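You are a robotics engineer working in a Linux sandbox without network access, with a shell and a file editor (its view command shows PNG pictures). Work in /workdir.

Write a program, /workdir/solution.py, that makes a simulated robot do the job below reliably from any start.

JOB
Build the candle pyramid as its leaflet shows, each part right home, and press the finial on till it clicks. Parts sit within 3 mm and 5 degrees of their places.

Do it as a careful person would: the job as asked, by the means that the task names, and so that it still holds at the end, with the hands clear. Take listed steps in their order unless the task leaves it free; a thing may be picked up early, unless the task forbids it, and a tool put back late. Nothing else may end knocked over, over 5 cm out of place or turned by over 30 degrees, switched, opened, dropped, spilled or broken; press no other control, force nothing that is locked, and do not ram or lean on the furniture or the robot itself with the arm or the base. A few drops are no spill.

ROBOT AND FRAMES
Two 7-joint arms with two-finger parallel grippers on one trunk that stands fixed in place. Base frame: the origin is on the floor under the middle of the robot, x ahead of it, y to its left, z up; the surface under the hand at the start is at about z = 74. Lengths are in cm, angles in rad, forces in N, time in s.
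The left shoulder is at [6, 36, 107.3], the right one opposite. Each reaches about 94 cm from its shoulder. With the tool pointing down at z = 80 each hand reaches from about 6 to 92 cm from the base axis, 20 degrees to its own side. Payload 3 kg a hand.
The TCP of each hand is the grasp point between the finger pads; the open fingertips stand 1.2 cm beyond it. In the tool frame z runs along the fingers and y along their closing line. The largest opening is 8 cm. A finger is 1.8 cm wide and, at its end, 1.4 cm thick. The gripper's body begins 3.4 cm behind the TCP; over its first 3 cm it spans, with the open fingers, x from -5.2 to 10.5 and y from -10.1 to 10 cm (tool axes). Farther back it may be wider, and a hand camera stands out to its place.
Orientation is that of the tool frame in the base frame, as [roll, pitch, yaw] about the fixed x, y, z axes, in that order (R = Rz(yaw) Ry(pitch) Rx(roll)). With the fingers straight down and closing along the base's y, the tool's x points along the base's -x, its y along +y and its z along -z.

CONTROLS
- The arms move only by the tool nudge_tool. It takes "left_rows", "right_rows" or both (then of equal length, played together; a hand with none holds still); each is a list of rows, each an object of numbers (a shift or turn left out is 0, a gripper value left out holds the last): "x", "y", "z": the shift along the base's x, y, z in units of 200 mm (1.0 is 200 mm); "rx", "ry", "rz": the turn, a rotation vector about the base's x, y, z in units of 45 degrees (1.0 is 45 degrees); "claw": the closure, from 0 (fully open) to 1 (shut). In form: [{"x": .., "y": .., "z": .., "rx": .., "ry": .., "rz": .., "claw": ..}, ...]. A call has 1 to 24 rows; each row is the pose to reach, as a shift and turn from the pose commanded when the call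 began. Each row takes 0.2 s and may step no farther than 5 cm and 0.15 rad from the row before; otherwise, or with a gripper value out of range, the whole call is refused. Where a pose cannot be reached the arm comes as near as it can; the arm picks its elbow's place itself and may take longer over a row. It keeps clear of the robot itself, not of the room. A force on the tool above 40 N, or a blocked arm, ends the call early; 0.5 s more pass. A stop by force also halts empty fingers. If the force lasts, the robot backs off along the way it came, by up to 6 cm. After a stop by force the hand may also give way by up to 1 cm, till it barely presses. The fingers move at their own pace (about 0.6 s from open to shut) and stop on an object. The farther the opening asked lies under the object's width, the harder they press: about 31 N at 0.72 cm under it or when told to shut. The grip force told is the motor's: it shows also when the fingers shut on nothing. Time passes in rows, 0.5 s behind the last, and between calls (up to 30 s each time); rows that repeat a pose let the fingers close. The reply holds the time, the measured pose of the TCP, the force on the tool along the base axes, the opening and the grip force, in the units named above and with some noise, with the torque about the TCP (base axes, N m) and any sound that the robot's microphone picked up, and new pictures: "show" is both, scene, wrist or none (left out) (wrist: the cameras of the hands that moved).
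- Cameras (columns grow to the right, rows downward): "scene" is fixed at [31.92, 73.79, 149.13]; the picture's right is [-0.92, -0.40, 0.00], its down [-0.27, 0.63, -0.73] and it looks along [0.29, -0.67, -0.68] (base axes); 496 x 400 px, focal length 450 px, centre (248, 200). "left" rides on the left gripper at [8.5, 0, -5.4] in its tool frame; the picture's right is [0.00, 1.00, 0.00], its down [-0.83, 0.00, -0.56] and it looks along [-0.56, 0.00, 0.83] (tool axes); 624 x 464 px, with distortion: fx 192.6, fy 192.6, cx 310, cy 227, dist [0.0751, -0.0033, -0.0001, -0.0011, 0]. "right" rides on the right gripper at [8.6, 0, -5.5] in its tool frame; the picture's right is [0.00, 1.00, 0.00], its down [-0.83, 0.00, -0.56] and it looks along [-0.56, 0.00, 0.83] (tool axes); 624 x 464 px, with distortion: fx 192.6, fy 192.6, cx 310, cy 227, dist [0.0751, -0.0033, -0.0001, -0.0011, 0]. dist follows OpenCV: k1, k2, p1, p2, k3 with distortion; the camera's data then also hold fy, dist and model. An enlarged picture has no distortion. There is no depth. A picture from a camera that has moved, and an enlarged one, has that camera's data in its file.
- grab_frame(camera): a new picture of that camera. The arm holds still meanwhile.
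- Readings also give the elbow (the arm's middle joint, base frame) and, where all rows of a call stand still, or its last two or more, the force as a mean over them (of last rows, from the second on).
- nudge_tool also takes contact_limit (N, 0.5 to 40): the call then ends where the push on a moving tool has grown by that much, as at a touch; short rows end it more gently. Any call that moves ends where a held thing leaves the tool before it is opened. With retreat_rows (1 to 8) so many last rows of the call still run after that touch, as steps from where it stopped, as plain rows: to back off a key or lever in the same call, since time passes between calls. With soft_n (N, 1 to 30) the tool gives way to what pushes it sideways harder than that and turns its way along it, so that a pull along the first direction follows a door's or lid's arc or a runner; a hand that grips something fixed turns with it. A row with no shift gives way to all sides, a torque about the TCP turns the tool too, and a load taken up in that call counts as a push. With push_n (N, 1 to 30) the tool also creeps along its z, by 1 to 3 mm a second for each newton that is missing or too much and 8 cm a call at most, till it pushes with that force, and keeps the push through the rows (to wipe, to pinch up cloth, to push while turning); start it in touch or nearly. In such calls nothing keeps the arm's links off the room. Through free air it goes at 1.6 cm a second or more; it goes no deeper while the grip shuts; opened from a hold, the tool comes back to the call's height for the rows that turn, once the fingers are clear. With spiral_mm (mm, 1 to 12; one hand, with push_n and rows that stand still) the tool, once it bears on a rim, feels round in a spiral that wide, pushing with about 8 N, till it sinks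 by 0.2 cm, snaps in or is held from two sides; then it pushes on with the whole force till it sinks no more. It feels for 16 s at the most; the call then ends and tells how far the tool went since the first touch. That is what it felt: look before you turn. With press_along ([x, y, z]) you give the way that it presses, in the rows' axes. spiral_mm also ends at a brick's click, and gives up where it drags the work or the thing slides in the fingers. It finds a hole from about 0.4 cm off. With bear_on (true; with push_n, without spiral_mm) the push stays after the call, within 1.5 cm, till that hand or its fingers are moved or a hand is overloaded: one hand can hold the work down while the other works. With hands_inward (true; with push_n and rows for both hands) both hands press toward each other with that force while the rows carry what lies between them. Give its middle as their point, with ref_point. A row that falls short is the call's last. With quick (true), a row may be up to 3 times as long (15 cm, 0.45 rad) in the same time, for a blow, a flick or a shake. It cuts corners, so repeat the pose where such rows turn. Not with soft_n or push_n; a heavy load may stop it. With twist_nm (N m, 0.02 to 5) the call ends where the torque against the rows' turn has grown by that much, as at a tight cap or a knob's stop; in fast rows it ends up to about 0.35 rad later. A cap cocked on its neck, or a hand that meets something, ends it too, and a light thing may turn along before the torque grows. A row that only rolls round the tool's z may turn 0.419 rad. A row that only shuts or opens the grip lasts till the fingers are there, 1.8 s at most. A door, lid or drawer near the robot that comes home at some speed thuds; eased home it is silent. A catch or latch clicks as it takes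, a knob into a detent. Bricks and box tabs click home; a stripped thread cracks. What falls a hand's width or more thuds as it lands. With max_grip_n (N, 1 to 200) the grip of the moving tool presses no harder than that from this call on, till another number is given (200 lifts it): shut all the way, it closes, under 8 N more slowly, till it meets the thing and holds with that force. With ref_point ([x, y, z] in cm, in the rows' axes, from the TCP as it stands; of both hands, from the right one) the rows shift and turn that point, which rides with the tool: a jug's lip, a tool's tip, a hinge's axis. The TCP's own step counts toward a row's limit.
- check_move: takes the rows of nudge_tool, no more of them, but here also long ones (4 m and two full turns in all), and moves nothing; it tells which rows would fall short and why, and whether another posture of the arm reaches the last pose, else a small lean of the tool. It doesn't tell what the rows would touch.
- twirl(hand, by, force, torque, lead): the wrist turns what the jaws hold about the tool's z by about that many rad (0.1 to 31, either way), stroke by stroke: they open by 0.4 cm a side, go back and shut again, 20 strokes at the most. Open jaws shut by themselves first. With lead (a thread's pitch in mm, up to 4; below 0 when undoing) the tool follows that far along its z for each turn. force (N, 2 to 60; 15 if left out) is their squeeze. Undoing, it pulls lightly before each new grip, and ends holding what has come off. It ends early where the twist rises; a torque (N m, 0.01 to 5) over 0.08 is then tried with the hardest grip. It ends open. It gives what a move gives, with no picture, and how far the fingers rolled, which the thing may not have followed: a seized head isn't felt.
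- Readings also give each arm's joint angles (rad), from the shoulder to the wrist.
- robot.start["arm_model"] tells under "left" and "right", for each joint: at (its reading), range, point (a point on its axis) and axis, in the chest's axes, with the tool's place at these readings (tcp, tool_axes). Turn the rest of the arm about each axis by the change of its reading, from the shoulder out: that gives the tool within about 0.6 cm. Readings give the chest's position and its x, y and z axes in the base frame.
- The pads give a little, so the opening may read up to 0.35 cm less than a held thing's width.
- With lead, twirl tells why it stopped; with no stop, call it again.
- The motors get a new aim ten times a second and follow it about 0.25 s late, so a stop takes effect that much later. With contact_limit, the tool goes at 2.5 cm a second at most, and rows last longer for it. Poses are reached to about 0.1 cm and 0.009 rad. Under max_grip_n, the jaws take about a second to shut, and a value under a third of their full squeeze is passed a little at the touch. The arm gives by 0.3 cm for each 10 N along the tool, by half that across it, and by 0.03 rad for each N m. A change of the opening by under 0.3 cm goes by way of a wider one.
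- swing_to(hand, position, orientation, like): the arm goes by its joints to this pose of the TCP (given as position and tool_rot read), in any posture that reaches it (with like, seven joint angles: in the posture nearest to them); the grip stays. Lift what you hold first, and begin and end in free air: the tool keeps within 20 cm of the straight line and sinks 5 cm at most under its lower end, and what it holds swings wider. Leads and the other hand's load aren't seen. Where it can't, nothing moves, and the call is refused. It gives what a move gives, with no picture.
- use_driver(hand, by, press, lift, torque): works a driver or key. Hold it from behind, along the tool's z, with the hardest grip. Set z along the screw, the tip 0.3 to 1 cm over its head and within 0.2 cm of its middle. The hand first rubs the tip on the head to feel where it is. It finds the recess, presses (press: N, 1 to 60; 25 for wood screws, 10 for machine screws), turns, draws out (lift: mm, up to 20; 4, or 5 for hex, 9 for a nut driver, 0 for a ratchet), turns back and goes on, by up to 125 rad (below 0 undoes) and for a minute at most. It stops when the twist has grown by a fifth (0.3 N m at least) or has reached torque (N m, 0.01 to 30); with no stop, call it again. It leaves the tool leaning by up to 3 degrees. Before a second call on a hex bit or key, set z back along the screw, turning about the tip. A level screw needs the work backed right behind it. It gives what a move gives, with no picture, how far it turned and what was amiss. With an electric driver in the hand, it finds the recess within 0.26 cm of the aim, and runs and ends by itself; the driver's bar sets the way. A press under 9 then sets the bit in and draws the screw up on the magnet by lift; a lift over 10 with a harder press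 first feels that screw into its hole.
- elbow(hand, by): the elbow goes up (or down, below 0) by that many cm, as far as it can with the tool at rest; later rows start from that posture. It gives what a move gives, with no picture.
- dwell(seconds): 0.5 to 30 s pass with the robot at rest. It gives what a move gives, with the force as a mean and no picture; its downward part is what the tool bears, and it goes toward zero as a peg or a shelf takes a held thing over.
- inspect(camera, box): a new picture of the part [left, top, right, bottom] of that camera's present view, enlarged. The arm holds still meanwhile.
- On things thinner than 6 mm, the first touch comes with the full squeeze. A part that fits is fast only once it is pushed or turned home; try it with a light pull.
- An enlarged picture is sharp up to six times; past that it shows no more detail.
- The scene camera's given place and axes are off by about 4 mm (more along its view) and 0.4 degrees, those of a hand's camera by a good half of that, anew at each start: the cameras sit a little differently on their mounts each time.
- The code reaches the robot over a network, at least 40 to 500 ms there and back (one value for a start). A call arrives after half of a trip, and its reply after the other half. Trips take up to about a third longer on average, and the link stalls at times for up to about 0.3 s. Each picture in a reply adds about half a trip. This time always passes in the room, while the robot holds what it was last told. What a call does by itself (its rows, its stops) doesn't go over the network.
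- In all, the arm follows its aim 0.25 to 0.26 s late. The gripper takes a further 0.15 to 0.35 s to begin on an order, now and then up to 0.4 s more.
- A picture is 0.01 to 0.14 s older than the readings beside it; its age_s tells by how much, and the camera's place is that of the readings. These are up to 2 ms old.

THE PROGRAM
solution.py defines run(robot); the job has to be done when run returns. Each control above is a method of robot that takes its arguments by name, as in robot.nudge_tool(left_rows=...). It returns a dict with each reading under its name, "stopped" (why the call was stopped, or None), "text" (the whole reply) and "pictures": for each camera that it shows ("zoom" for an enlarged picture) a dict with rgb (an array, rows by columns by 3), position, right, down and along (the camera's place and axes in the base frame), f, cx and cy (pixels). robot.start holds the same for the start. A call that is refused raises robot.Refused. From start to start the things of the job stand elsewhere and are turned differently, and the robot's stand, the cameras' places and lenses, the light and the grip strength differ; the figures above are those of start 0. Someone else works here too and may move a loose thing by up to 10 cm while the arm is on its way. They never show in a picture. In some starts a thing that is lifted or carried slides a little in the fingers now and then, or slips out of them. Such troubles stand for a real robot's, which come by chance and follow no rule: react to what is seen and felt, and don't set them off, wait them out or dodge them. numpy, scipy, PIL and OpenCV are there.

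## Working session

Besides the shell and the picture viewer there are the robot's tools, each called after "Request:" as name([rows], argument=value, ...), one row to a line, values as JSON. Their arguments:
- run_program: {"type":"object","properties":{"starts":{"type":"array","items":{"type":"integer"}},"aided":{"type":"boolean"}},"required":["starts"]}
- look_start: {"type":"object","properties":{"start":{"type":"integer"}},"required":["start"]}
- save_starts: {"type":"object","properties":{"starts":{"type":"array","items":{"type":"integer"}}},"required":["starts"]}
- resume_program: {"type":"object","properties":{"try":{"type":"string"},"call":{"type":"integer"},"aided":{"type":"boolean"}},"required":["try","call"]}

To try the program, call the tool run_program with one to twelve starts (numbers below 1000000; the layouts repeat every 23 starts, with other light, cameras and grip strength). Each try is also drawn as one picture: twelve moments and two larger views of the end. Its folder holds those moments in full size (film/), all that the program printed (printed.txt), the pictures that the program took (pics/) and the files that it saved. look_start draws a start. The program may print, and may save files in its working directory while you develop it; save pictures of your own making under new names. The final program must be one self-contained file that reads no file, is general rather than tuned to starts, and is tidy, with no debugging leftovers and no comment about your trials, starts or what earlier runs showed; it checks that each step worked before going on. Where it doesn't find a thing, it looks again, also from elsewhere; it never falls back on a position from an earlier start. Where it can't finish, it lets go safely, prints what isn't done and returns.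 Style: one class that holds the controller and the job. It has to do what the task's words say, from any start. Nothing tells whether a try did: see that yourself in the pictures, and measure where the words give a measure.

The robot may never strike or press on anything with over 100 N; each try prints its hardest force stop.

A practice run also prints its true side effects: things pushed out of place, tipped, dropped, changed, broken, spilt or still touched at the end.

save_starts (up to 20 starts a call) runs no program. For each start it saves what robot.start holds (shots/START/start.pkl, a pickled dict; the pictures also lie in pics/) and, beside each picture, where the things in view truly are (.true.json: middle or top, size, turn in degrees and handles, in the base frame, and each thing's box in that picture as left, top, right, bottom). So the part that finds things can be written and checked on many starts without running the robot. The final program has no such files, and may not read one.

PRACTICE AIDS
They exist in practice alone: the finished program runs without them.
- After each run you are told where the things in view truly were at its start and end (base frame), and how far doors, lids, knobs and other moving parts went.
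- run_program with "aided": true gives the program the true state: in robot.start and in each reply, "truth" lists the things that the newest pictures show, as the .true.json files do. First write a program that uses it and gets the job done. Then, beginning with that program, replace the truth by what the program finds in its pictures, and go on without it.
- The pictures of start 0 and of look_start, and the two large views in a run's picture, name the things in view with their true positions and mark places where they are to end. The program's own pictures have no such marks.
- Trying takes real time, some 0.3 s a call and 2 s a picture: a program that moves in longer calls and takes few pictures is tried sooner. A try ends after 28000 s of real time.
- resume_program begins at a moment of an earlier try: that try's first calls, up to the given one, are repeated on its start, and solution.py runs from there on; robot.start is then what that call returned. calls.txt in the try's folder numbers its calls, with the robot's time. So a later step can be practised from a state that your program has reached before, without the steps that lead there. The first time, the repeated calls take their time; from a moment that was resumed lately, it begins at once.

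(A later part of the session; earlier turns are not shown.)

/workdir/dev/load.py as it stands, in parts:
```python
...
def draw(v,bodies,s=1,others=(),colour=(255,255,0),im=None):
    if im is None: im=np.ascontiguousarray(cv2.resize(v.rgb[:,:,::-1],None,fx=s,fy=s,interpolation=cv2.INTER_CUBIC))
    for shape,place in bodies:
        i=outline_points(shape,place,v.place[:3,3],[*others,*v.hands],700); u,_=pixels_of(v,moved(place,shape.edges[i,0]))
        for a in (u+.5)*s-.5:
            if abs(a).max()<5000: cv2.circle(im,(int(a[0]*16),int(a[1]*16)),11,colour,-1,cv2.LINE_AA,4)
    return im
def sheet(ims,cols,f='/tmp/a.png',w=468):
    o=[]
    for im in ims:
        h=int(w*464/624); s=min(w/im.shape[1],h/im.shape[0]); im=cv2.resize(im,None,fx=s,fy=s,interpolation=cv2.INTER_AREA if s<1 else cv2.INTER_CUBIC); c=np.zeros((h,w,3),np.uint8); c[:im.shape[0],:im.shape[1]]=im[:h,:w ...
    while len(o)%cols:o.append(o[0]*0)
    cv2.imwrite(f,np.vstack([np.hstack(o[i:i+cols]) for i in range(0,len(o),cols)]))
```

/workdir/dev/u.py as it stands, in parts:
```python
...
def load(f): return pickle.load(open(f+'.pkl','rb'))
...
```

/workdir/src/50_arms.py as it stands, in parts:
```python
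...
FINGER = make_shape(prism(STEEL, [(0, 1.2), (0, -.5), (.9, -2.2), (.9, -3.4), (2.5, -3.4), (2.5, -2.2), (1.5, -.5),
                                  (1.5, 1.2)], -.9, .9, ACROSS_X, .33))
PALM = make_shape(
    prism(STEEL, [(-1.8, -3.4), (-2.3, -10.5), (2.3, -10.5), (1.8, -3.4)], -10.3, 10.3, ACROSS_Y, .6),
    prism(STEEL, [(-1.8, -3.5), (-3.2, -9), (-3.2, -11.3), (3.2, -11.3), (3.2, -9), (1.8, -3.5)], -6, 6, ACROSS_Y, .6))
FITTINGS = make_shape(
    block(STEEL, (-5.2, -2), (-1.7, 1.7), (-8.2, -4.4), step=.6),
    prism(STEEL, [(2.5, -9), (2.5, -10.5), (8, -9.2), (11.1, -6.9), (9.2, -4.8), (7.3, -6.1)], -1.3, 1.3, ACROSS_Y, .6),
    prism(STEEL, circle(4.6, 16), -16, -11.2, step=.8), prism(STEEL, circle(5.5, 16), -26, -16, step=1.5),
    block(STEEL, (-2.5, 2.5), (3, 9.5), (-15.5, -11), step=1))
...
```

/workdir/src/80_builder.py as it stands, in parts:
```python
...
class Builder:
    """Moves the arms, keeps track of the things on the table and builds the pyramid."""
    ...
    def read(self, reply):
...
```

Request:
run_program(starts=[22,16])

```text
start 22: the program ran to its end; ended at 95 s after 79 calls; force stops 0; side effects: none; picture: runs/014_start22/film.png
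truly, at the start (base frame, cm): pyramid base middle [66.7, 5.2, 76.6], turned -88.0 degrees; turntable middle [63.9, 36.4, 83.4], turned -179.0 degrees; wooden fir tree middle [50.7, 24.7, 77.9], turned 44.0 degrees; wooden toadstool middle [86.0, 44.9, 76.3], turned 33.0 degrees; wooden acorn middle [54.5, 46.4, 76.6], turned 84.0 degrees; candle middle [75.5, 40.1, 78.1], turned -88.0 degrees; candle middle [75.7, 34.6, 78.1], turned -88.0 degrees; candle middle [75.9, 29.1, 78.1], turned -88.0 degrees; candle middle [76.2, 23.6, 78.1], turned -88.0 degrees; turned pillar middle [63.7, 23.1, 81.9], turned -88.0 degrees; turned pillar middle [69.7, 23.4, 81.9], turned -88.0 degrees; bridge bar middle [69.5, -30.0, 75.6], turned 0.0 degrees; vane hub middle [48.1, -34.5, 75.8], turned 124.0 degrees; vane middle [47.5, 0.9, 74.7], turned 102.0 degrees; vane middle [56.2, -17.5, 76.7], turned -90.0 degrees; vane middle [61.4, -17.5, 76.7], turned -90.0 degrees
truly, at the end (base frame, cm): pyramid base middle [66.7, 5.2, 76.6], turned -88.0 degrees; turntable middle [63.9, 36.4, 83.4], turned -179.0 degrees; wooden fir tree middle [50.7, 24.7, 77.9], turned 44.0 degrees; wooden toadstool middle [86.0, 44.9, 76.3], turned 33.0 degrees; wooden acorn middle [54.5, 46.4, 76.6], turned 84.0 degrees; candle middle [75.5, 40.1, 78.1], turned -88.0 degrees; candle middle [75.7, 34.6, 78.1], turned -88.0 degrees; candle middle [75.9, 29.1, 78.1], turned -88.0 degrees; candle middle [76.2, 23.6, 78.1], turned -88.0 degrees; turned pillar middle [63.7, 23.1, 81.9], turned -88.0 degrees; turned pillar middle [69.7, 23.4, 81.9], turned -88.0 degrees; bridge bar middle [69.5, -30.0, 75.6], turned 0.0 degrees; vane middle [47.5, 0.9, 74.7], turned 102.0 degrees; vane middle [56.2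, -17.5, 76.7], turned -90.0 degrees; vane middle [61.4, -17.5, 76.7], turned -90.0 degrees; vane middle [71.3, -19.5, 75.6], turned -4.0 degrees
dwell | x:0.5 0.5 0.5 0.5 0.5 0.5 | y:0.4 0.4 0.4 0.4 0.4 0.4 | z:-0.5 -0.5 -0.5 -0.5 -0.5 -0.5 | a:3 3 3 3 3 3 | b:-1 -1 -1 -1 -1 -1 | c:-1 -1 -1 -1 -1 -1 | j3 | 0.129
zero | x:0.0 0.0 0.0 0.0 0.0 0.0 0.0 0.0 | y:0.0 0.0 0.0 0.0 0.0 0.0 0.0 0.0 | z:0.0 0.0 0.0 0.0 0.0 0.0 0.0 0.0 | a:0 0 0 0 0 0 0 0 | b:0 0 0 0 0 0 0 0 | c:0 0 0 0 0 0 0 0 | j3 | 0.129
x+.1mm | x:0.6 0.6 0.6 1.2 1.2 1.2 1.2 1.2 1.2 1.2 2.1 2.0 | y:1.5 1.4 1.4 2.0 2.0 2.0 1.9 1.9 2.0 1.9 0.8 0.9 | z:1.0 1.0 1.0 2.1 2.1 2.1 2.1 2.1 2.1 2.1 2.1 2.1 | a:0 0 0 0 0 0 0 0 0 0 0 0 | b:0 0 0 0 0 0 0 0 0 0 0 0 | c:0 0 0 0 0 0 0 0 0 0 0 0 | j3 | 0.129
y+.3mm | x:0.0 0.0 0.3 0.8 0.8 0.0 0.3 -0.4 0.3 0.3 | y:0.0 0.0 1.6 1.9 1.8 2.7 2.6 3.4 4.0 3.9 | z:0.0 0.0 0.0 0.2 0.3 1.6 0.5 0.6 0.6 0.6 | a:0 0 0 0 0 0 0 0 0 0 | b:0 0 0 0 0 0 0 0 0 0 | c:0 0 0 0 0 0 0 0 0 0 | j3 | 0.129
z-2mm | x:-0.9 -0.5 -0.3 -1.0 -0.9 -0.9 -0.2 -0.2 -0.1 -0.3 | y:1.2 1.1 0.6 0.3 0.3 0.5 -0.3 -0.4 -0.3 -0.4 | z:-2.0 -4.1 -5.5 -7.7 -10.0 -12.1 -13.2 -15.6 -17.8 -19.9 | a:0 0 0 0 0 0 0 0 0 0 | b:0 0 0 0 0 0 0 0 0 0 | c:0 0 0 0 0 0 0 0 0 0 | j3 | 0.127
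z-2mm cl | x:1.1 0.5 1.2 1.2 0.9 0.3 -0.6 -0.5 -0.5 0.1 | y:0.7 1.8 0.6 0.8 0.5 1.7 0.8 1.2 1.2 0.1 | z:-2.3 -4.2 -6.9 -9.2 -10.0 -12.3 -14.2 -16.7 -19.0 -21.1 | a:0 0 0 0 0 -2 0 0 0 0 | b:0 0 0 0 0 -1 0 0 0 0 | c:0 0 0 0 0 -1 0 0 0 0 | j3 | 0.124
rz+2mrad | x:0.0 0.0 0.1 0.0 0.0 -0.1 -0.7 0.2 | y:0.1 0.1 0.2 0.1 0.3 0.3 0.2 0.6 | z:0.2 0.2 1.4 0.2 0.4 0.3 1.4 1.2 | a:0 0 0 0 0 0 0 0 | b:0 0 0 -0 -0 -0 -0 -0 | c:0 0 0 9 9 9 9 9 | j3 | 0.127
updown | x:-0.2 -0.5 0.5 -1.5 0.2 -0.5 0.3 -0.8 0.4 -0.2 | y:-0.3 1.0 -0.8 0.0 0.5 0.5 -0.7 0.1 0.5 0.9 | z:10.1 -1.3 10.2 -0.4 9.1 0.5 10.3 -1.0 9.3 -0.5 | a:0 0 0 0 0 0 0 0 0 0 | b:0 0 0 0 0 0 0 0 0 0 | c:0 0 0 0 0 0 0 0 0 0 | j3 | 0.131
dwell | x:-0.2 -0.2 -0.2 -0.2 | y:0.0 0.0 0.0 0.0 | z:0.0 0.0 0.0 0.0 | a:0 0 0 0 | b:0 0 0 0 | c:0 0 0 0 | j3 | 0.131

start 16: the program ran to its end; ended at 95 s after 79 calls; force stops 0; side effects: none; picture: runs/014_start16/film.png
truly, at the start (base frame, cm): pyramid base middle [64.3, 6.4, 76.6], turned 173.0 degrees; turntable middle [86.2, 19.8, 82.9], turned 175.0 degrees; wooden fir tree middle [48.4, 15.9, 77.0], turned -71.0 degrees; wooden toadstool middle [68.4, 43.9, 77.2], turned 176.0 degrees; wooden acorn middle [48.7, 25.2, 77.5], turned -74.0 degrees; candle middle [76.0, 41.0, 78.1], turned -90.0 degrees; candle middle [76.0, 35.5, 78.1], turned -90.0 degrees; candle middle [76.0, 30.0, 78.1], turned -90.0 degrees; candle middle [76.0, 24.5, 78.1], turned -90.0 degrees; turned pillar middle [63.5, 24.5, 81.9], turned -90.0 degrees; turned pillar middle [69.5, 24.5, 81.9], turned -90.0 degrees; bridge bar middle [70.9, -37.9, 75.4], turned -122.0 degrees; vane hub middle [48.6, -25.6, 75.8], turned -125.0 degrees; vane middle [47.1, -13.8, 75.2], turned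 104.0 degrees; vane middle [55.8, -43.4, 74.7], turned 170.0 degrees; vane middle [61.4, -17.5, 76.7], turned -90.0 degrees
truly, at the end (base frame, cm): pyramid base middle [64.3, 6.4, 76.6], turned 173.0 degrees; turntable middle [86.2, 19.8, 82.9], turned 175.0 degrees; wooden fir tree middle [48.4, 15.9, 77.0], turned -71.0 degrees; wooden toadstool middle [68.4, 43.9, 77.2], turned 176.0 degrees; wooden acorn middle [48.7, 25.2, 77.5], turned -74.0 degrees; candle middle [76.0, 35.5, 78.1], turned -90.0 degrees; candle middle [76.0, 30.0, 78.1], turned -90.0 degrees; candle middle [76.0, 24.5, 78.1], turned -90.0 degrees; turned pillar middle [63.5, 24.5, 81.9], turned -90.0 degrees; turned pillar middle [69.5, 24.5, 81.9], turned -90.0 degrees; bridge bar middle [70.9, -37.9, 75.4], turned -122.0 degrees; vane hub middle [48.6, -25.6, 75.8], turned -125.0 degrees; vane middle [47.1, -13.8, 75.2], turned 104.0 degrees; vane middle [55.8, -43.4, 74.7], turned 170.0 degrees; vane middle [61.4, -17.5, 76.7], turned -90.0 degrees; vane middle [66.6, -17.5, 76.7], turned -90.0 degrees
dwell | x:-0.2 -0.2 -0.2 -0.2 -0.2 -0.2 | y:-0.9 -0.9 -1.0 -1.0 -1.0 -1.0 | z:-0.2 -0.2 -0.2 -0.2 -0.2 -0.2 | a:3 3 3 3 3 3 | b:-1 -1 -1 -1 -1 -1 | c:-2 -2 -2 -2 -2 -2 | j3 | 0.152
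zero | x:0.0 0.0 0.0 0.0 0.0 0.0 0.0 0.0 | y:0.0 0.0 0.0 0.0 0.0 0.0 0.0 0.0 | z:0.0 0.0 0.0 0.0 0.0 0.0 0.0 0.0 | a:0 0 0 0 0 0 0 0 | b:0 0 0 0 0 0 0 0 | c:0 0 0 0 0 0 0 0 | j3 | 0.152
x+.1mm | x:0.0 0.0 0.0 0.0 0.0 0.0 0.9 0.9 0.9 0.9 0.9 0.9 | y:0.0 0.0 0.0 0.0 0.0 0.0 -0.4 -0.4 -0.4 -0.4 -0.4 -0.4 | z:0.0 -0.8 -0.7 -0.7 -0.7 -0.8 -1.1 -1.1 -1.1 -1.1 -1.1 -1.1 | a:0 0 0 0 0 0 0 0 0 0 0 0 | b:0 0 0 0 0 0 0 0 0 0 0 0 | c:0 0 0 0 0 0 0 0 0 0 0 0 | j3 | 0.15
y+.3mm | x:0.5 0.5 -0.5 -0.5 -0.5 -0.1 0.0 0.0 0.4 0.4 | y:1.0 0.9 1.4 1.3 1.3 2.3 2.2 2.2 3.2 3.1 | z:0.5 0.5 0.5 0.4 0.4 0.1 0.2 0.2 -0.1 0.0 | a:0 0 0 0 0 0 0 0 0 0 | b:0 0 0 0 0 0 0 0 0 0 | c:0 0 0 0 0 0 0 0 0 0 | j3 | 0.152
z-2mm | x:-0.6 -0.9 0.0 0.7 0.0 0.0 -0.4 -0.5 -0.3 -0.3 | y:1.6 0.8 0.3 -0.1 0.2 0.5 0.2 0.0 0.1 0.0 | z:-1.8 -4.0 -6.3 -8.6 -10.1 -12.0 -13.8 -16.1 -18.4 -20.8 | a:0 0 0 -1 -1 -1 -1 -1 -1 -1 | b:0 0 0 2 -0 -0 -0 -0 -0 -0 | c:0 0 0 1 -0 -0 -0 -0 -0 -0 | j3 | 0.15
z-2mm cl | x:-0.1 -0.5 -0.3 0.0 0.3 -0.3 -0.7 0.1 0.1 -0.2 | y:0.2 -0.7 -0.6 0.4 0.7 -0.2 1.0 0.7 0.3 0.5 | z:-2.0 -4.2 -5.4 -7.7 -10.0 -11.5 -13.5 -15.0 -17.0 -19.4 | a:0 0 0 0 0 0 -1 0 0 0 | b:0 0 0 0 0 0 -0 0 0 0 | c:0 0 0 0 0 0 -0 0 0 0 | j3 | 0.147
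rz+2mrad | x:0.0 -0.1 0.0 -0.1 -0.1 -0.1 -0.1 0.0 | y:0.0 0.0 0.0 0.0 0.0 0.0 0.0 0.0 | z:0.2 0.1 0.1 0.1 0.1 0.1 0.1 0.1 | a:0 0 0 0 0 0 0 1 | b:0 0 0 1 1 1 1 0 | c:0 0 0 9 9 9 9 18 | j3 | 0.154
updown | x:-0.1 0.2 0.2 0.3 -0.2 0.6 0.2 0.1 -0.1 0.0 | y:-0.2 -0.6 -0.6 -0.4 -0.6 0.4 -0.5 -0.1 -0.3 -0.3 | z:10.3 -0.4 10.3 -0.5 10.2 -0.3 10.3 -0.1 9.5 -0.4 | a:0 0 0 0 0 0 0 0 0 0 | b:0 0 0 0 0 0 0 0 0 0 | c:0 0 0 0 0 0 0 0 0 0 | j3 | 0.155
dwell | x:0.1 0.0 0.0 0.0 | y:0.0 0.0 0.0 0.0 | z:0.2 0.2 0.2 0.2 | a:0 0 0 0 | b:0 0 0 0 | c:0 0 0 0 | j3 | 0.155
```

```bash
cd /workdir
cat > dev/sv.py <<'E'
exec(open('/workdir/dev/load.py').read())
def undump(d,arms):
    a=[a for a in arms if a.name==d['arm']][0]
    return Record(arm=a,reading=d['reading'],given=d['given'],place=d.get('place',d['given']),f=d['f'],centre=d['centre'],image=cv2.imdecode(d['png'],1),codes=None,ridges=None,hands=[((FINGER,PALM,FITTINGS)[k],p) for k,p in d['hands']])
def load_survey(st):
    d=pickle.load(open(sorted(glob.glob('/workdir/runs/*_start%d/survey.pkl'%st))[-1],'rb')); b=Builder(Record(start=d['start'])); return b,[undump(v,b.arms) for v in d['views']]
E
sed -i 's/v.rgb\[:,:,::-1\]/v.image[:,:,::-1]/' dev/load.py
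cat > /tmp/t.py <<'E'
exec(open('/workdir/dev/sv.py').read())
b,vs=load_survey(18); sheet([v.image[:,:,::-1] for v in vs[:12]],4,w=400)
sheet([load_survey(s)[1][12].image[::-1,::-1,::-1] for s in range(12,24)],4,'/tmp/b.png',w=480)
E
python /tmp/t.py
```

```text
(no output)
```

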